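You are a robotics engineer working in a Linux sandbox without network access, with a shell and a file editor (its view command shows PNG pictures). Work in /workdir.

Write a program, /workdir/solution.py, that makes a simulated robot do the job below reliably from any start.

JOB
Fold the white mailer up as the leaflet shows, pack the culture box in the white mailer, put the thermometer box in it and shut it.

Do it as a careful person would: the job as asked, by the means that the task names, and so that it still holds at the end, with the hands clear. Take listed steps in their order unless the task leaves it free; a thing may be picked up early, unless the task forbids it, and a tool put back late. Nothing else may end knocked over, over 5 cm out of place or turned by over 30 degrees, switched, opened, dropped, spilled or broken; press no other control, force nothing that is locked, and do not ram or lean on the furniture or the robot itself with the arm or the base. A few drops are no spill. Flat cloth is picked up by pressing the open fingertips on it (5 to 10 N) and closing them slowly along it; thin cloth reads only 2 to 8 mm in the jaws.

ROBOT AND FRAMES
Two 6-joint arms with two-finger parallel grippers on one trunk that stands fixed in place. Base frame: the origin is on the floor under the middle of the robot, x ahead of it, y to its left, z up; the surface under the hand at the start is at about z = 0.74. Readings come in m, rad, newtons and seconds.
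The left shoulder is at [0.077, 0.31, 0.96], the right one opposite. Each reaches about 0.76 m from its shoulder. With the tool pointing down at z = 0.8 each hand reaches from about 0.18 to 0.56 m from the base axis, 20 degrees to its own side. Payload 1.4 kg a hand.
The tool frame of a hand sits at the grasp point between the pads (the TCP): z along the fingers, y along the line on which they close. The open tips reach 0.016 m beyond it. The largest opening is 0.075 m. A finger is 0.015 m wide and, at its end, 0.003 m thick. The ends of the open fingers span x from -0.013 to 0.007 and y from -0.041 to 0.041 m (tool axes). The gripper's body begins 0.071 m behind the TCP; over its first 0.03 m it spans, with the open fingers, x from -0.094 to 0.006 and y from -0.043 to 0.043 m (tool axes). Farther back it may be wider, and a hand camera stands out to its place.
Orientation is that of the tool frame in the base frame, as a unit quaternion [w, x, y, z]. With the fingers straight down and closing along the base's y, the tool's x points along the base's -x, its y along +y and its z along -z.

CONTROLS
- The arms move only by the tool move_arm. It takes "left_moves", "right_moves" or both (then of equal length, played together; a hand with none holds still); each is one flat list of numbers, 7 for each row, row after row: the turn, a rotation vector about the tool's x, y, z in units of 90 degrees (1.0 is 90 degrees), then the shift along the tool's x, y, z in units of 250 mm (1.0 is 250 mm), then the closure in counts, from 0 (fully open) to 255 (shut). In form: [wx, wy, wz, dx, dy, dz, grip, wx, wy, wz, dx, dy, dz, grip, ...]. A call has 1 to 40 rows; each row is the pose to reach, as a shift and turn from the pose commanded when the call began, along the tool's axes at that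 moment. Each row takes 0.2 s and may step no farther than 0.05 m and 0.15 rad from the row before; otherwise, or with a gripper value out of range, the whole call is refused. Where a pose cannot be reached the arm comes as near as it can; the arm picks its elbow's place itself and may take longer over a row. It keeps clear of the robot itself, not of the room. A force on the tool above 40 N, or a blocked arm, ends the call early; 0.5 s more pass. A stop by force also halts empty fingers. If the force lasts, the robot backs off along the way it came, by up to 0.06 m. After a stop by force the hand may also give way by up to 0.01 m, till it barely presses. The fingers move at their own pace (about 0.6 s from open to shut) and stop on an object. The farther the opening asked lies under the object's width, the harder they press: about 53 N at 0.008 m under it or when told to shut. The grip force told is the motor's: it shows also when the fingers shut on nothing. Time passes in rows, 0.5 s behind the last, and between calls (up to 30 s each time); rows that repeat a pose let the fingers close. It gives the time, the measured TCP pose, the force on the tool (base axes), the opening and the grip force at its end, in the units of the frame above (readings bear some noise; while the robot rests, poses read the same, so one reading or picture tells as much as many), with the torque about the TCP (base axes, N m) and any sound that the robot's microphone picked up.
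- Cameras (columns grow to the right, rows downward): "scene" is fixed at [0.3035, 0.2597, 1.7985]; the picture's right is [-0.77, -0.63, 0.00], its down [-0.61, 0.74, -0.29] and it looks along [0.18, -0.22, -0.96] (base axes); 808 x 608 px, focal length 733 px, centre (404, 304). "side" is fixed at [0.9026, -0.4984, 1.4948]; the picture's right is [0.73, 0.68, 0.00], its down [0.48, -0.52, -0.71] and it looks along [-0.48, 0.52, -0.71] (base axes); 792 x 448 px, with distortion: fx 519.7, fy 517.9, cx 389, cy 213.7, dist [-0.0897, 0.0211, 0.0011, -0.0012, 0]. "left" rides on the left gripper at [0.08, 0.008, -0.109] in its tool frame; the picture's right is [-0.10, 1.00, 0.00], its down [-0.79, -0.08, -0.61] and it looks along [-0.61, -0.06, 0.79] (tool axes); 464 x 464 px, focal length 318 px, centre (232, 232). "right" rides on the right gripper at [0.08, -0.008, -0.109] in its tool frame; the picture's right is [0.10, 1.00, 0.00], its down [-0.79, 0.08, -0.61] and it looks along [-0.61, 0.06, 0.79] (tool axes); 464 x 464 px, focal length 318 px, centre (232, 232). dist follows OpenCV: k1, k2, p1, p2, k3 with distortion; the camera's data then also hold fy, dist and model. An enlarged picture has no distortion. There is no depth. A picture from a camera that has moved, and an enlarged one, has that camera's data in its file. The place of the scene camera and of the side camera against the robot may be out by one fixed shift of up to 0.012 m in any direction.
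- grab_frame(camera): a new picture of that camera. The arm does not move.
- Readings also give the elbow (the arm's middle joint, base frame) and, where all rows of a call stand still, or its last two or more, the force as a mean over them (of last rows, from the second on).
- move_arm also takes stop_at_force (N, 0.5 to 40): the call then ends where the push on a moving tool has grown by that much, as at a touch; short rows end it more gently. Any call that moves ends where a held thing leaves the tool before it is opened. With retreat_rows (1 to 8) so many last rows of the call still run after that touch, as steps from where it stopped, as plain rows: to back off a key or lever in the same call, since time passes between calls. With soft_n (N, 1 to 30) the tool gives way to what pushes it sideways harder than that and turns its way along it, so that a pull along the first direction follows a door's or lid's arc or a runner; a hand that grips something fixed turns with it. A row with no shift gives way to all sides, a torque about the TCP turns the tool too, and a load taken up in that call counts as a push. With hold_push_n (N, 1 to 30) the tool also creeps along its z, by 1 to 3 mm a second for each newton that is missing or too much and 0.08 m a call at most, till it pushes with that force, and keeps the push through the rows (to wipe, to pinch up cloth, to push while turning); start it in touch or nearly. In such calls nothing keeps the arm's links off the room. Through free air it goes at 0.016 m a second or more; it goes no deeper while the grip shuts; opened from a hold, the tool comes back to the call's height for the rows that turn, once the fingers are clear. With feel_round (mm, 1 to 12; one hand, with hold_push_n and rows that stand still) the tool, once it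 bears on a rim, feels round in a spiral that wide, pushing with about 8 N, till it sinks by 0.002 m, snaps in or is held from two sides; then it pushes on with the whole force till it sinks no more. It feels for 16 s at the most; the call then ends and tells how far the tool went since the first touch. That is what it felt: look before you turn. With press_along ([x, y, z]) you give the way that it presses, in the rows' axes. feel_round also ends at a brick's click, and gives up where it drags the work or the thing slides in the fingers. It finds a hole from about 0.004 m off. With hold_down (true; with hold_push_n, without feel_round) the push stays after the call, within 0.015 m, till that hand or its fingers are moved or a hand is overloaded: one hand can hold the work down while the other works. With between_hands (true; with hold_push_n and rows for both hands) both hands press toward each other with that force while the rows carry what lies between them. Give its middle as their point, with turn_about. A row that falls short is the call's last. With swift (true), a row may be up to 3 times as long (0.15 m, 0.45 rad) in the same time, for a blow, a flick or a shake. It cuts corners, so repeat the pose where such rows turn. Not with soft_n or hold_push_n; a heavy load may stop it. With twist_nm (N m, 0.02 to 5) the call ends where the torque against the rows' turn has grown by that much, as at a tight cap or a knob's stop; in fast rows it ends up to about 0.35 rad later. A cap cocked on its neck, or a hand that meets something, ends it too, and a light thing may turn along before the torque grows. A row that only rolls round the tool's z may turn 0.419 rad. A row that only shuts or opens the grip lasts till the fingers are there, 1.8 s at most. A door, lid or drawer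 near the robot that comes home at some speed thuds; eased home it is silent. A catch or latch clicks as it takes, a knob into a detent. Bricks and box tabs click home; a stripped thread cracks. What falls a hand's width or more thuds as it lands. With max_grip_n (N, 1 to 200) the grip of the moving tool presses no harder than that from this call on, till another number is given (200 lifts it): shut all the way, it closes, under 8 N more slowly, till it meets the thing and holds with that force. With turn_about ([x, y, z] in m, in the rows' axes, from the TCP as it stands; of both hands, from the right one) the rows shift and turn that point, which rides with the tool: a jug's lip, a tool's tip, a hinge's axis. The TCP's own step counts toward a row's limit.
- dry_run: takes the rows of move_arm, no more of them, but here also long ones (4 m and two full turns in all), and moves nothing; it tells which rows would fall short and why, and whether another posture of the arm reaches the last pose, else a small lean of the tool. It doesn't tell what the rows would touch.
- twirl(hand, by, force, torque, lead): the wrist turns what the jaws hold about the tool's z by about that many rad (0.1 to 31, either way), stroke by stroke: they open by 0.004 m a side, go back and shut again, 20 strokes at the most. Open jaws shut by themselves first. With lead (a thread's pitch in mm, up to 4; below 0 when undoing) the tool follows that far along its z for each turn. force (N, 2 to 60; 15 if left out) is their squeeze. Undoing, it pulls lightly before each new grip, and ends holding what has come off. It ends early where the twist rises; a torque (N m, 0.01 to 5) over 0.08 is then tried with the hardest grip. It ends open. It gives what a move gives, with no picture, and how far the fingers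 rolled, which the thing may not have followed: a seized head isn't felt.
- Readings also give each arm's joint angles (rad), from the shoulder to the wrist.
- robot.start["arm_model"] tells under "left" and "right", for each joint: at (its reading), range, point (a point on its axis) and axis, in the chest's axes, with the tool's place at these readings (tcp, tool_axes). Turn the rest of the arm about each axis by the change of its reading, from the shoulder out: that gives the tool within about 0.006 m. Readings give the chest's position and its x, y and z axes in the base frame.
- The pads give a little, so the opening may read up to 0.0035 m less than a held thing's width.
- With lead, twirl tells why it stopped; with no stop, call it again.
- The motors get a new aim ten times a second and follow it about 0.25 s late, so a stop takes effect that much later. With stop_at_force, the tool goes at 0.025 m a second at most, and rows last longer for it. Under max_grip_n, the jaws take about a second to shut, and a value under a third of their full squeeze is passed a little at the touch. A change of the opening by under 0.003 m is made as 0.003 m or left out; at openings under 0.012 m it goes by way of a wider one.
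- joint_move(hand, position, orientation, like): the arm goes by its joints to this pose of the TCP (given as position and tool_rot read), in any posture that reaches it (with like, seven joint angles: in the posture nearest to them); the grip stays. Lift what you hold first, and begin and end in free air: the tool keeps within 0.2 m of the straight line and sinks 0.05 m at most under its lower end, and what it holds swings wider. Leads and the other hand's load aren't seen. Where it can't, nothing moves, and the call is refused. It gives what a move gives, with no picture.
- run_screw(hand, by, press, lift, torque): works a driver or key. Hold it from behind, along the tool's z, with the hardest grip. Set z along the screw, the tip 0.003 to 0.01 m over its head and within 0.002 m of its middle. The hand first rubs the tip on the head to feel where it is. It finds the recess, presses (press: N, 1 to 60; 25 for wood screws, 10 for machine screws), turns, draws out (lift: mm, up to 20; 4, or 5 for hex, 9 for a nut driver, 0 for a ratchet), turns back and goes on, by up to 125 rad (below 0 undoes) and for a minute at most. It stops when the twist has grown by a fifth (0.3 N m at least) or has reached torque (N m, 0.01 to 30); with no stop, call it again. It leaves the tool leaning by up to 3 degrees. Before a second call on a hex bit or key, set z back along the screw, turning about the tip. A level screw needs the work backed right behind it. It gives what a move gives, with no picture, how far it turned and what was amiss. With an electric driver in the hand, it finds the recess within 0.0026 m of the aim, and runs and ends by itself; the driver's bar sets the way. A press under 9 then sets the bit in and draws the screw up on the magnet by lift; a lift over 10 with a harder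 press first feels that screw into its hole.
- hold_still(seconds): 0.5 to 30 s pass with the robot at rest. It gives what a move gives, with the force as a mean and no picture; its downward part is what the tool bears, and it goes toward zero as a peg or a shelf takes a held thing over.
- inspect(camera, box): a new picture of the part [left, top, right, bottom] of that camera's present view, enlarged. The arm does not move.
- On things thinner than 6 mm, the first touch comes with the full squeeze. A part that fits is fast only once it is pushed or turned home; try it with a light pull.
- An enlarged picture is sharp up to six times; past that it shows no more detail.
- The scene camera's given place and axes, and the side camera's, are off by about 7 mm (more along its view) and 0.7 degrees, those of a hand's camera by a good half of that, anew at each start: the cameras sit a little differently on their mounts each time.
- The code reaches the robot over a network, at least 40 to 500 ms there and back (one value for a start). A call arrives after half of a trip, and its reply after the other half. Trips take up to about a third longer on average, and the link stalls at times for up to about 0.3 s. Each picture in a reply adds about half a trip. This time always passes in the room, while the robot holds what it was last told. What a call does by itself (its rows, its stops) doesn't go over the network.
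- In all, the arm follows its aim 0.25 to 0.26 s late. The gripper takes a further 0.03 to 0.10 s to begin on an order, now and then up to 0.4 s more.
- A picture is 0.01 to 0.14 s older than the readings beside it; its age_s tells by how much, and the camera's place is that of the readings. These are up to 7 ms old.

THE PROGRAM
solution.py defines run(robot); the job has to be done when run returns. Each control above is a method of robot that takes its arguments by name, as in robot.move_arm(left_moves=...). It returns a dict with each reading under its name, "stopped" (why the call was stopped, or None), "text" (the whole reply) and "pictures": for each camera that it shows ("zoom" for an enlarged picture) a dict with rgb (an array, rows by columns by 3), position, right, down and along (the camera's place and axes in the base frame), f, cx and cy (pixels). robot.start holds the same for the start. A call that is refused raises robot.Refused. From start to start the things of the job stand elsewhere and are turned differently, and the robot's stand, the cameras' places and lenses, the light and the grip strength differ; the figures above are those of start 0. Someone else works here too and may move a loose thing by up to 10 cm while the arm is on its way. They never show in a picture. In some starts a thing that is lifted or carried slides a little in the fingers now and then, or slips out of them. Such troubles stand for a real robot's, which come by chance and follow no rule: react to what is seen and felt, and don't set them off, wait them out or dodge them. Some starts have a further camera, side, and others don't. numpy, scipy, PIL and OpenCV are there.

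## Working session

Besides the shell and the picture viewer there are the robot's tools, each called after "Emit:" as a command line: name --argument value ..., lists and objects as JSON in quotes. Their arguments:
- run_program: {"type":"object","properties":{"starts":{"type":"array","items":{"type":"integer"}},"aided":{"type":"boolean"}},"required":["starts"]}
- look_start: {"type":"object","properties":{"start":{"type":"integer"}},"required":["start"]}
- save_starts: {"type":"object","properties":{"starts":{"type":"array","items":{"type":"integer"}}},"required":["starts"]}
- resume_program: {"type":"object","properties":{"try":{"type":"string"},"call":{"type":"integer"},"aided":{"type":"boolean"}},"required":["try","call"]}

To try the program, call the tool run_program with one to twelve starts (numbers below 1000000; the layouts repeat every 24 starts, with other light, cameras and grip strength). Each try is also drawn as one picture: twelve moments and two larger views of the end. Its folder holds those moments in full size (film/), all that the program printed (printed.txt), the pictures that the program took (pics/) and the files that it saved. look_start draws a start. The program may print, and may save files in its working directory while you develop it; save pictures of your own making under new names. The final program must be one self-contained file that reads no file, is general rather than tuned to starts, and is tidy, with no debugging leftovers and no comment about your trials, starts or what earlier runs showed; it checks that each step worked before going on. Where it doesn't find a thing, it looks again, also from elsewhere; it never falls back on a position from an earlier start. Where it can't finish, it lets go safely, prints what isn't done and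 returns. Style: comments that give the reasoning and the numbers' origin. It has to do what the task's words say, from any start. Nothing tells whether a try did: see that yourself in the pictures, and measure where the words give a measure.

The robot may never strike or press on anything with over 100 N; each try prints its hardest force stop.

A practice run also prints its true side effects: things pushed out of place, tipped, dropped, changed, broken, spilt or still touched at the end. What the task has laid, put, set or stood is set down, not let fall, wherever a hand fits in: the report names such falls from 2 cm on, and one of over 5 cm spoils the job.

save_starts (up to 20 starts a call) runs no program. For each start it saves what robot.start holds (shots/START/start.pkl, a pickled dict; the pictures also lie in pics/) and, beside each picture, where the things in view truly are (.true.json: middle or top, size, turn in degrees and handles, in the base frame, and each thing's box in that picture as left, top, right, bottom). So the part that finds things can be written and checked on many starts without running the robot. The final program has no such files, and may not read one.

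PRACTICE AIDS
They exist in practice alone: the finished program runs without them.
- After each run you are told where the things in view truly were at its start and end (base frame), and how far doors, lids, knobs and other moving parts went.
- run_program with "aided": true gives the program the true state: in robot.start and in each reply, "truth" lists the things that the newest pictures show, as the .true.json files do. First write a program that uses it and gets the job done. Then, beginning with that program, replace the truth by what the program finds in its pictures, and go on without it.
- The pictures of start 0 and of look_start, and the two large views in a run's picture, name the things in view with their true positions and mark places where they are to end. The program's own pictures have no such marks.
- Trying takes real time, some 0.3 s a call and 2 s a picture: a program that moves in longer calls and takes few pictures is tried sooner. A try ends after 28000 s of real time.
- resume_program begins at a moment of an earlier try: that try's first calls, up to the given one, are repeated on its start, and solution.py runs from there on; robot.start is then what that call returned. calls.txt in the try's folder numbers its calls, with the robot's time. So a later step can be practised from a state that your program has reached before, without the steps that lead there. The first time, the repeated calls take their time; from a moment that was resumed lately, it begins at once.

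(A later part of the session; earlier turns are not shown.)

Emit:
resume_program --try "runs/048_start12" --call 364 --aided true

```text
start 12: the program ran to its end; ended at 860 s after 124 calls; force stops 0; side effects: none; picture: runs/055_start12/film.png
truly, at the start (base frame, m): white mailer middle [0.395, 0.006, 0.741], turned -90.0 degrees; culture box middle [0.415, 0.313, 0.749], turned 2.0 degrees; white mailer inside top [0.399, 0.006, 0.743], turned -90.0 degrees; thermometer box middle [0.505, -0.293, 0.749], turned -89.0 degrees; white mailer right front ear middle [0.304, -0.122, 0.741], turned to -0.0 degrees (shut 90.0, open 0.0); white mailer left inner wall middle [0.395, 0.21, 0.741], turned to 0.0 degrees (shut 90.0, open 0.0); white mailer left wall top middle [0.395, 0.175, 0.741], turned to 0.0 degrees (shut 90.0, open 0.0); white mailer left outer wall middle [0.395, 0.141, 0.741], turned to 0.0 degrees (shut 90.0, open 0.0); white mailer right outer wall middle [0.396, -0.129, 0.741], turned to 0.0 degrees (shut 90.0, open 0.0); white mailer left front ear middle [0.303, 0.133, 0.741], turned to -0.0 degrees (shut 90.0, open 0.0); white mailer right wall top middle [0.396, -0.164, 0.741], turned to 0.0 degrees (shut 90.0, open 0.0); white mailer front wall middle [0.303, 0.005, 0.741], turned to 0.0 degrees (shut 90.0, open 0.0); white mailer right inner wall middle [0.396, -0.199, 0.741], turned to 0.0 degrees (shut 90.0, open 0.0); white mailer left back ear middle [0.487, 0.133, 0.741], turned to 0.0 degrees (shut 90.0, open 0.0); white mailer right back ear middle [0.487, -0.121, 0.741], turned to 0.0 degrees (shut 90.0, open 0.0); white mailer back wall middle [0.488, 0.006, 0.741], turned to -0.0 degrees (shut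 90.0, open 0.0)
truly, at the end (base frame, m): white mailer middle [0.409, 0.002, 0.741], turned -90.0 degrees; culture box middle [0.415, 0.313, 0.749], turned 2.0 degrees; thermometer box middle [0.505, -0.293, 0.749], turned -89.0 degrees; white mailer right lid wing middle [0.405, -0.089, 0.817], turned to 92.9 degrees (shut 90.0, open 0.0); white mailer right wall top middle [0.409, -0.098, 0.805], turned to 80.8 degrees (shut 90.0, open 0.0); white mailer left lid wing middle [0.405, 0.093, 0.817], turned to 92.7 degrees (shut 90.0, open 0.0); white mailer left wall top middle [0.408, 0.102, 0.805], turned to 80.0 degrees (shut 90.0, open 0.0); white mailer right front ear middle [0.375, -0.098, 0.772], turned to 89.5 degrees (shut 90.0, open 0.0); white mailer right outer wall middle [0.409, -0.101, 0.773], turned to 89.6 degrees (shut 90.0, open 0.0); white mailer left front ear middle [0.374, 0.102, 0.772], turned to 89.5 degrees (shut 90.0, open 0.0); white mailer left outer wall middle [0.408, 0.106, 0.773], turned to 89.6 degrees (shut 90.0, open 0.0); white mailer right inner wall middle [0.409, -0.094, 0.775], turned to 98.5 degrees (shut 90.0, open 0.0); white mailer left inner wall middle [0.408, 0.099, 0.775], turned to 99.3 degrees (shut 90.0, open 0.0); white mailer left back ear middle [0.442, 0.102, 0.771], turned to 89.6 degrees (shut 90.0, open 0.0); white mailer tuck flap middle [0.356, 0.002, 0.843], turned to 96.5 degrees (shut 90.0, open 0.0); white mailer lid middle [0.418, 0.002, 0.837], turned to 56.6 degrees (shut 90.0, open 0.0)
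truly, parts that move: white mailer right front ear turns from 90 (shut) to 0 (open) degrees: -0 at the start, -0 to 89.6 on the way, 89.5 at the end; white mailer left inner wall turns from 90 (shut) to 0 (open) degrees: 0 at the start, 0 to 99.3 on the way, 99.3 at the end; white mailer left wall top turns from 90 (shut) to 0 (open) degrees: 0 at the start, 0 to 80 on the way, 80 at the end; white mailer left outer wall turns from 90 (shut) to 0 (open) degrees: 0 at the start, 0 to 90.4 on the way, 89.6 at the end; white mailer right outer wall turns from 90 (shut) to 0 (open) degrees: 0 at the start, 0 to 89.6 on the way, 89.6 at the end; white mailer left front ear turns from 90 (shut) to 0 (open) degrees: -0 at the start, -0 to 89.6 on the way, 89.5 at the end; white mailer right wall top turns from 90 (shut) to 0 (open) degrees: 0 at the start, 0 to 80.8 on the way, 80.8 at the end; white mailer front wall turns from 90 (shut) to 0 (open) degrees: 0 at the start, 0 to 91.2 on the way, 89.4 at the end
0.5  60.6 104.2] miss [-4.5  2.6  0.2] F [-7.4  0.6  7.5] w 5.1 52.4
fold_wing65 | 0.85 moved 1,-0,-0.3 front=90 back=92 lid=-4(-1!) tuck=99 oR=90 tR=69(81!) iR=96 feR=86(90!) beR=89 wR=93 oL=89 tL=67(80!) iL=97 feL=85 beL=91 wL=93
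checkpoint flaps call 457 t 807.9
brace l [-105.8   -8.2   57.6] miss [-4.8 -5.2 -9.4] F [-5.1  1.4 26.7] w 0.0 40.3
    l=7.5 tf=96.8 @0.409,0.003,-90 push [-0.   0.   0.8] miss [ 4.  -5.4 -2.2] F [1.8 0.1 3.8]
    l=22.6 tf=96.8 @0.409,0.003,-90 push [-0.1  0.9  2.8] miss [ 3.6 -5.7  0.4] F [0.3 1.4 5.9]
    l=38.8 tf=96.7 @0.409,0.003,-90 push [-0.1  1.5  2.8] miss [ 3.2 -2.7  2.9] F [1.4 2.5 5.4]
    l=45.7 tf=96.6 @0.409,0.003,-90 push [-0.1  1.5  2.5] miss [ 2.5 -1.3  2.9] F [0.8 1.9 4.3]
    l=45.7 tf=96.6 @0.409,0.003,-90 push [-0.2  1.5  2.3] miss [ 2.  -0.9  3.7] F [1.4 2.8 4.4]
    l=42.3 tf=96.6 @0.409,0.003,-90 push [-0.   0.   1.5] miss [-1.1  0.6  0.1] F [1.7 1.5 4.4]
    l=47.7 tf=114.3 @0.409,0.003,-90 push [ 0.1 -0.1  1.5] miss [-0.8  1.9  2.6] F [2.5 1.5 3. ]
    l=59.1 tf=114.6 @0.409,0.003,-90 push [ 0.1 -0.4  1.4] miss [-0.3  2.   1.7] F [1.7 0.3 2.5]
    l=72.2 tf=112.8 @0.409,0.003,-90 push [-0.1 -1.2  1.4] miss [-0.2  0.9  3.7] F [ 0.  -3.   2.5]
    l=72.3 tf=112.8 @0.409,0.003,-90 push [ 0.2 -0.7  0.9] miss [0.1 0.7 3.6] F [ 0.  -1.7  2.7]
tuck in | ([0.409, 0.003, 0.741], -90.0, 0) bw=91 fw=91 lbe=90 liw=99 llw=93 low=90 lwt=80 l=72 riw=98 rlw=93 rwt=81 tfk=113
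     r [ -4.9 -23.1  93.2] miss [ 0.1 -1.9 -3.1] F [-0.  -0.7  3.1] w 37.8 0.8
    l=73.5 tf=102.3 @0.409,0.003,-90 push [-0.   0.   2.5] miss [-1.3 -6.5 -2. ] F [-1.3 -1.8  0.9]
    l=87.1 tf=99.1 @0.409,0.003,-90 push [0.3 1.  2.5] miss [ 3.2 -3.5  1.7] F [-1.   2.2  4. ]
    l=91.3 tf=97.6 @0.409,0.003,-90 push [0.2 1.6 2.9] miss [ 4.2 -1.5 -0.5] F [-1.   1.5 10.5]
    l=91.3 tf=97.6 @0.409,0.003,-90 push [-0.3  1.6  3.4] miss [ 3.8 -1.9 -1. ] F [-1.8  0.6  9.9]
l=91.3 tf=97.7 @0.408,0.003,-90 r [ -0.2 -39.4  64. ] miss [4.8 2.8 0.7] F [ 2.8 -1.6 15.2] w 74.9 0.0
l=91.4 tf=97.8 @0.409,0.003,-90 r [  2.1 -41.3  61.1] miss [ 7.1  0.8 -2.1] F [ 2.6 -2.4 22.8] w 74.9 0.1
l=91.4 tf=98.0 @0.409,0.003,-90 r [  6.1 -44.4  54.8] miss [11.1 -2.3 -8.5] F [ 2.8 -2.6 32.2] w 74.5 0.0
l=79.0 tf=98.6 @0.409,0.003,-90 r [ -1.9 -39.   87. ] miss [ 3.1  3.8 -1.3] F [ 0.3 -0.3 -1.1] w 74.9 0.2
shut_lid107 | 0.75 moved -1,-1,-0.1 front=89 back=90 lid=89 tuck=93(96!) oR=88 tR=74(81!) iR=98 feR=95(90!) beR=93 wR=93 oL=92 tL=74(80!) iL=99 feL=82(90!) beL=88 wL=93
```

```bash
cd /workdir; cut -c1-170 runs/055*/printed.txt | head -24
```

```text
pinch l [-79.2  61.5 100.5] miss [-2.2  2.  -0.5] F [ 0.9 -3.6  0.7] w 2.3 51.9
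call 386 STOPPED stopped in row 2 (right hand): the held thing left the tool; the commanded pose is now the measured one
l=0.6 tf=172.0 @0.408,0.009,-90 r [-10.   61.  155.4] miss [2.  2.  5.4] F [ 2.7 -5.6  0.8] w 6.6 41.0
tuck over | ([0.408, 0.009, 0.742], -90.0, 0) bw=90 lbe=90 lfe=90 liw=99 llw=2 low=90 lwt=80 rbe=90 rlw=18 rwt=81 tfk=172
fold_tuck58 | 0.88 moved 3,3,-0.4 front=91 back=90 tuck=98 oR=89 tR=73(81!) iR=97 feR=88 beR=88 wR=19 oL=89 tL=70(80!) iL=98 feL=88 beL=90
checkpoint tuck call 398 t 708.3
holding l [-50.3 -63.5  17.8] miss [-2.3 -2.  -4.2] F [-0.3 -2.  22.6] w 2.0 51.8
rlw=147.4 llw=? l=-2.3 tf=96.9 @0.409,0.004,-89 r [ 70.4  47.3 102.4] miss [ 1.5  1.3 -1.5] F [ 2.9 -3.8  1.2] w 19.1 0.1
rlw=172.0 llw=? l=-0.2 tf=96.9 @0.409,0.004,-89 r [ 70.4  60.3 102.9] miss [ 4.4  2.3 -1.1] F [ 3.9 -1.8  0.3] w 5.5 51.7
fold_wing65 | 0.87 moved 0,1,0.3 front=89 back=90 tuck=98 oR=90 tR=68(81!) iR=96 feR=81(90!) beR=88 wR=93 oL=89 tL=67(80!) iL=97 feL=81(90!) beL=95(90!)
holding r [ 52.9 -62.9  17. ] miss [ 4.9 -1.4 -5. ] F [ 2.6 -2.7 24.4] w 2.0 51.5
rlw=? llw=145.4 l=-2.1 tf=? @0.409,0.004,-89 l [-70.9  46.8 104. ] miss [-2.  -0.7 -0.6] F [-3.1 -2.9  0.6] w 19.1 0.5
rlw=? llw=172.0 l=0.2 tf=? @0.409,0.004,-89 l [-70.5  60.6 104.2] miss [-4.5  2.6  0.2] F [-7.4  0.6  7.5] w 5.1 52.4
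fold_wing65 | 0.85 moved 1,-0,-0.3 front=90 back=92 lid=-4(-1!) tuck=99 oR=90 tR=69(81!) iR=96 feR=86(90!) beR=89 wR=93 oL=89 tL=67(80!) iL=97 feL=85 beL=91 wL=93
checkpoint flaps call 457 t 807.9
brace l [-105.8   -8.2   57.6] miss [-4.8 -5.2 -9.4] F [-5.1  1.4 26.7] w 0.0 40.3
    l=7.5 tf=96.8 @0.409,0.003,-90 push [-0.   0.   0.8] miss [ 4.  -5.4 -2.2] F [1.8 0.1 3.8]
    l=22.6 tf=96.8 @0.409,0.003,-90 push [-0.1  0.9  2.8] miss [ 3.6 -5.7  0.4] F [0.3 1.4 5.9]
    l=38.8 tf=96.7 @0.409,0.003,-90 push [-0.1  1.5  2.8] miss [ 3.2 -2.7  2.9] F [1.4 2.5 5.4]
    l=45.7 tf=96.6 @0.409,0.003,-90 push [-0.1  1.5  2.5] miss [ 2.5 -1.3  2.9] F [0.8 1.9 4.3]
    l=45.7 tf=96.6 @0.409,0.003,-90 push [-0.2  1.5  2.3] miss [ 2.  -0.9  3.7] F [1.4 2.8 4.4]
    l=42.3 tf=96.6 @0.409,0.003,-90 push [-0.   0.   1.5] miss [-1.1  0.6  0.1] F [1.7 1.5 4.4]
    l=47.7 tf=114.3 @0.409,0.003,-90 push [ 0.1 -0.1  1.5] miss [-0.8  1.9  2.6] F [2.5 1.5 3. ]
    l=59.1 tf=114.6 @0.409,0.003,-90 push [ 0.1 -0.4  1.4] miss [-0.3  2.   1.7] F [1.7 0.3 2.5]
```

```bash
cd /workdir; wc -l src/*.py; cat solution.py
```

```text
   138 src/a_base.py
   126 src/b_model.py
   212 src/c_see.py
   154 src/c_shape.py
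    85 src/clear.py
   269 src/d_rig.py
    45 src/dev.py
    41 src/dev0.py
   117 src/e_survey.py
   179 src/f_moves.py
   169 src/g_fold.py
   107 src/h_lid.py
    13 src/kin0.py
   115 src/plan.py
    10 src/t_blank.py
    22 src/t_cal.py
    32 src/t_cal2.py
    57 src/t_fing.py
     9 src/t_fr.py
    17 src/t_fr2.py
    18 src/t_grip.py
    12 src/t_kin.py
    15 src/t_shape.py
     5 src/t_util.py
    99 src/x.py
  2066 total
import sys; sys.path.insert(0,'/workdir/src')
from x import *
def run(robot):
    j=load(robot,'048','sides'); j.cams=('side',)
    j.watch=('lid','tuck flap')
    j.fold_tuck(); dev.save(j,'tuck'); j.verbose=False
    if j.true_angles()['tuck']<1.4: return
    j.watch=('right lid wing','left lid wing','lid','tuck flap')
    j.fold_wing(1); j.fold_wing(-1); dev.save(j,'flaps'); j.verbose=True
    j.watch=('lid','tuck flap')
    j.shut_lid()
```

```bash
cd /workdir; cat src/a_base.py src/b_model.py
```

```text
import copy
import re

import cv2
import numpy as np
from scipy.optimize import least_squares
from scipy.spatial.transform import Rotation

HANDS = ("left", "right")
SIDE = {"left": 1.0, "right": -1.0}
EX, EY, EZ = np.eye(3)
TABLE = 0.74


def unit(v):
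    v = np.asarray(v, float)
    return v / np.linalg.norm(v)


def turn(axis, angle):
    """Rotation matrix about a unit axis."""
    x, y, z = axis
    k = np.array([[0, -z, y], [z, 0, -x], [-y, x, 0]], float)
    return np.eye(3) + np.sin(angle) * k + (1 - np.cos(angle)) * (k @ k)


def rotmat(v):
    a = np.linalg.norm(v)
    return turn(np.asarray(v) / a, a) if a > 1e-12 else np.eye(3)


def rotvec(r):
    return Rotation.from_matrix(r).as_rotvec()


def pose(r=None, p=None):
    t = np.eye(4)
    if r is not None:
        t[:3, :3] = r
    if p is not None:
        t[:3, 3] = p
    return t


def inv(t):
    return pose(t[:3, :3].T, -t[:3, :3].T @ t[:3, 3])


def apply(t, p):
    return np.asarray(p, float) @ t[:3, :3].T + t[:3, 3]


def twist(v):
    """Pose from six numbers: a rotation vector and a shift."""
    return pose(rotmat(v[:3]), v[3:6])


def about(point, axis, angle):
    r = turn(axis, angle)
    return pose(r, np.asarray(point, float) - r @ point)


def frame(z, x):
    """Tool axes with the fingers along z and the camera's side towards x."""
    z = unit(z)
    x = unit(np.asarray(x, float) - z * np.dot(x, z))
    return np.stack([x, np.cross(z, x), z], 1)


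def blend(a, b, s):
    r = a[:3, :3] @ rotmat(s * rotvec(a[:3, :3].T @ b[:3, :3]))
    return pose(r, a[:3, 3] + s * (b[:3, 3] - a[:3, 3]))


def apart(a, b):
    """Distance and angle between two poses."""
    c = (np.trace(a[:3, :3].T @ b[:3, :3]) - 1) / 2
    return np.linalg.norm(a[:3, 3] - b[:3, 3]), np.arccos(np.clip(c, -1, 1))


def wrap(a):
    return (a + np.pi) % (2 * np.pi) - np.pi


# ---------------------------------------------------------------- the arms
# The links are those of robot.start["arm_model"], turned to the joint angles
# Q_REF: upper arm upright, forearm level, fingers straight down.
Q_REF = np.array([0, 0, np.pi / 2, np.pi / 2, np.pi / 2, 0])
Q_MIN = np.array([-2.583, -1.536, 0.035, -1.536, 0.035, -2.059])
Q_MAX = np.array([3.019, 2.059, 3.054, 1.536, 3.107, 2.059])
R_DOWN = np.diag([-1.0, 1.0, -1.0])
WRIST_IN_TOOL = np.array([-0.044, 0.0, -0.1663])
UPPER, FORE, FORE_BEND = 0.264, np.hypot(0.245, 0.06), np.arctan2(0.06, 0.245)


def joint_lines(hand):
    s = SIDE[hand]
    points = np.array([[0.06, 0.3 * s, 0.96], [0.08, 0.3 * s, 0.96], [0.08, 0.3 * s, 1.224],
                       [0.325, 0.3 * s, 1.284], [0.325, 0.3 * s, 1.21], [0.325, 0.3 * s, 1.21]])
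    axes = np.array([-s * EZ, EY, EY, EY, s * EX, s * EZ])
    return points, axes


LINES = {hand: joint_lines(hand) for hand in HANDS}


def forward(hand, q):
    """Tool pose, and the joints' points and axes, at the joint angles q."""
    points, axes = LINES[hand]
    r, p = np.eye(3), np.zeros(3)
    pts, axs = np.zeros((6, 3)), np.zeros((6, 3))
    for i in range(6):
        pts[i], axs[i] = r @ points[i] + p, r @ axes[i]
        r = r @ turn(axes[i], q[i] - Q_REF[i])
        p = pts[i] - r @ points[i]
    r = r @ R_DOWN
    return pose(r, pts[5] - r @ WRIST_IN_TOOL), pts, axs


def inverse(hand, t):
    """Joint angles (elbow up) for a tool pose, and the least margin to a limit in rad."""
    s = SIDE[hand]
    w = apply(t, WRIST_IN_TOOL) - LINES[hand][0][0]
    yaw = np.arctan2(w[1], w[0])
    m = turn(EZ, -yaw) @ t[:3, :3] @ R_DOWN
    pitch = np.arctan2(m[0, 2], m[2, 2])
    lean = -np.arcsin(np.clip(m[1, 2], -1, 1))
    roll = np.arctan2(m[1, 0], m[1, 1])
    x = np.hypot(w[0], w[1]) - 0.02 + 0.074 * np.sin(pitch)
    z = w[2] + 0.074 * np.cos(pitch)
    d = np.hypot(x, z)
    spare = UPPER + FORE - d
    d = np.clip(d, 0.02, UPPER + FORE - 1e-6)
    q2 = np.arctan2(x, z) - np.arccos((UPPER ** 2 + d * d - FORE ** 2) / (2 * UPPER * d))
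    q3 = np.pi - np.arccos((UPPER ** 2 + FORE ** 2 - d * d) / (2 * UPPER * FORE)) + FORE_BEND
    q = np.array([-s * yaw, q2, q3, pitch - q2 - q3 + np.pi, s * lean + np.pi / 2, s * roll])
    # A stretched elbow counts as a limit too: 0.01 m of spare reach is worth 0.1 rad.
    return q, min((q - Q_MIN).min(), (Q_MAX - q).min(), 10 * spare)
from a_base import *


# -------------------------------------------------------------- the mailer
# Mailer frame: origin in the middle of the floor panel's underside, x along the
# floor, y towards the lid. The outline (mm) was traced from a rectified picture
# of the blank. Each panel is a stiff plate; its crease lies at half thickness.
BOARD = 0.003
FRONT_Y, SIDE_X, WALL = 0.0615, 0.1033, 0.063


def both_halves(half):
    """A polygon that is symmetric about x = 0, from its half at x > 0."""
    return half + [(-x, y) for x, y in reversed(half)]


def make_panels():
    """name: (parent, point on the crease, crease axis, outline), all in the flat blank."""
    notch = [(11.1, -124.7), (9.8, -119.4), (5.9, -115.4), (1.5, -114.0)]
    table = {
        "floor": (None, (0, 0), EX, both_halves([(103.3, -61.5), (103.3, 61.5)])),
        "front": ("floor", (0, -61.5), -EX, both_halves(notch[::-1] + [(101, -124.7), (101, -61.5)])),
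        "back": ("floor", (0, 61.5), EX, both_halves([(101, 61.5), (101, 125.5)])),
        "lid": ("back", (0, 124.5), EX, both_halves([(93, 124.5), (93, 245.5)])),
        "tuck": ("lid", (0, 244.1), EX, both_halves(
            [(87.6, 244.1), (87.7, 280), (86, 288.4), (81.3, 295.3), (74.2, 300.1), (66, 302)])),
    }
    ear = [(100, 65.1), (154, 65.1), (157.9, 69), (157.9, 106.8), (133, 120.6), (100, 122.6)]
    tab = [(234.9, 20.3), (238, 22.5), (238, 42.3), (234.9, 44.6), (234.9, 55.9), (173, 58.7)]
    wing = [(92.2, 128.2), (101.5, 129.3), (110.3, 133.4), (119.3, 140.3), (128.9, 150.7),
            (146.6, 178.5), (146.5, 219), (92.2, 238.6)]
    outer = [(103.3, 61.5), (109.7, 63.2), (167.5, 63.2)]
    for s in (1, -1):
        for name, parent, x, outline in [
                ("outer", "floor", 103.3, outer + [(x, -y) for x, y in outer[::-1]]),
                ("top", ("outer", s), 166.3, [(166.3, 58.7), (173, 58.7), (173, -58.7), (166.3, -58.7)]),
                ("inner", ("top", s), 173.0, tab + [(x, -y) for x, y in tab[::-1]]),
                ("front ear", "front", 100.0, [(x, -y) for x, y in ear]),
                ("back ear", "back", 100.0, ear),
                ("wing", "lid", 92.2, wing)]:
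            table[name, s] = (parent, (s * x, 0), -s * EY, [(s * x, y) for x, y in outline])
    panels = {}
    for name, (parent, point, axis, outline) in table.items():
        outline = np.array(outline, float) / 1000
        after = np.roll(outline, -1, 0)
        if np.sum(outline[:, 0] * after[:, 1] - outline[:, 1] * after[:, 0]) < 0:
            outline = outline[::-1]
        panels[name] = (parent, np.array([point[0] / 1000, point[1] / 1000, BOARD / 2]), axis, outline)
    return panels


PANELS = make_panels()
CREASES = [name for name in PANELS if name != "floor"]
SLOTS = [np.array([(x - 2.3, y + 13), (x + 2.3, y + 13), (x + 2.3, y - 13), (x - 2.3, y - 13)]) / 1000
         for x in (-97.2, 97.2) for y in (-32.5, 32.5)]


def panel_poses(base, angles):
    """For each panel, the pose that takes points of the flat blank to their places."""
    poses = {"floor": base}
    for name in CREASES:
        parent, point, axis, _ = PANELS[name]
        a = angles.get(name, 0.0)
        poses[name] = poses[parent] @ about(point, axis, a) if a else poses[parent]
    return poses


def inside(outline, pts):
    """Which of the points (..., 2) lie inside a polygon."""
    x, y = pts[..., 0], pts[..., 1]
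    result = np.zeros(x.shape, bool)
    for (x0, y0), (x1, y1) in zip(outline, np.roll(outline, -1, 0)):
        if y0 != y1:
            result ^= ((y0 > y) != (y1 > y)) & (x < x0 + (y - y0) * (x1 - x0) / (y1 - y0))
    return result


def along_outline(outline, step):
    """Evenly spread points on a polygon, with the outward normals."""
    pts, normals = [], []
    for a, b in zip(outline, np.roll(outline, -1, 0)):
        length = np.linalg.norm(b - a)
        if length < 0.004:
            continue
        n = max(1, int(round(length / step)))
        pts += [a + (b - a) * (i + 0.5) / n for i in range(n)]
        normals += [np.array([b[1] - a[1], a[0] - b[0]]) / length] * n
    return np.array(pts), np.array(normals)


def blank_outline(step):
    """Points and outward normals on the rim of the flat blank's upper face, slots included."""
    found = [along_outline(p[3], step) for p in PANELS.values()] + [along_outline(s, step) for s in SLOTS]
    pts, normals = (np.concatenate(c) for c in zip(*found))
    free = np.ones(len(pts), bool)
    for p in PANELS.values():
        free &= ~inside(p[3], pts + 0.0035 * normals)
    for s in SLOTS:
        free |= inside(s, pts + 0.0035 * normals)
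    pts, normals = pts[free], normals[free]
    return np.c_[pts, np.full(len(pts), BOARD)], np.c_[normals, np.zeros(len(pts))]


# --------------------------------------------------------------- the hands
TIP_Z, OPEN = 0.016, 0.075


def box_corners(xs, ys, zs):
    return np.array([(x, y, z) for x in xs for y in ys for z in zs], float)


def hand_parts(opening):
    """Convex pieces of a hand (tool frame), measured in pictures of it from three sides."""
    h = 500 * opening
    parts = []
    for s in (1, -1):
        # A finger is a wedge: (x from, x to, z, thickness) in mm.
        cuts = [(-6, 6.5, 16, 3), (-26, 6.5, -7, 7.5), (-66, 7, -42, 18), (-97, 7, -64, 24), (-97, 7, -73, 24)]
        for pair in zip(cuts, cuts[1:]):
            parts.append(np.concatenate([box_corners((a, b), (s * h, s * (h + t)), (z,)) for a, b, z, t in pair]))
    parts.append(box_corners((-98, 8), (-max(49, h + 24), max(49, h + 24)), (-96, -71)))
    parts.append(box_corners((-92, -12), (-32, 32), (-150, -96)))
    parts.append(box_corners((-78, -10), (-38, 38), (-215, -150)))
    parts.append(box_corners((-14, 80), (-14, 14), (-128, -114)))
    parts.append(box_corners((72, 108), (-22, 22), (-140, -104)))
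    return [p / 1000 for p in parts]
```

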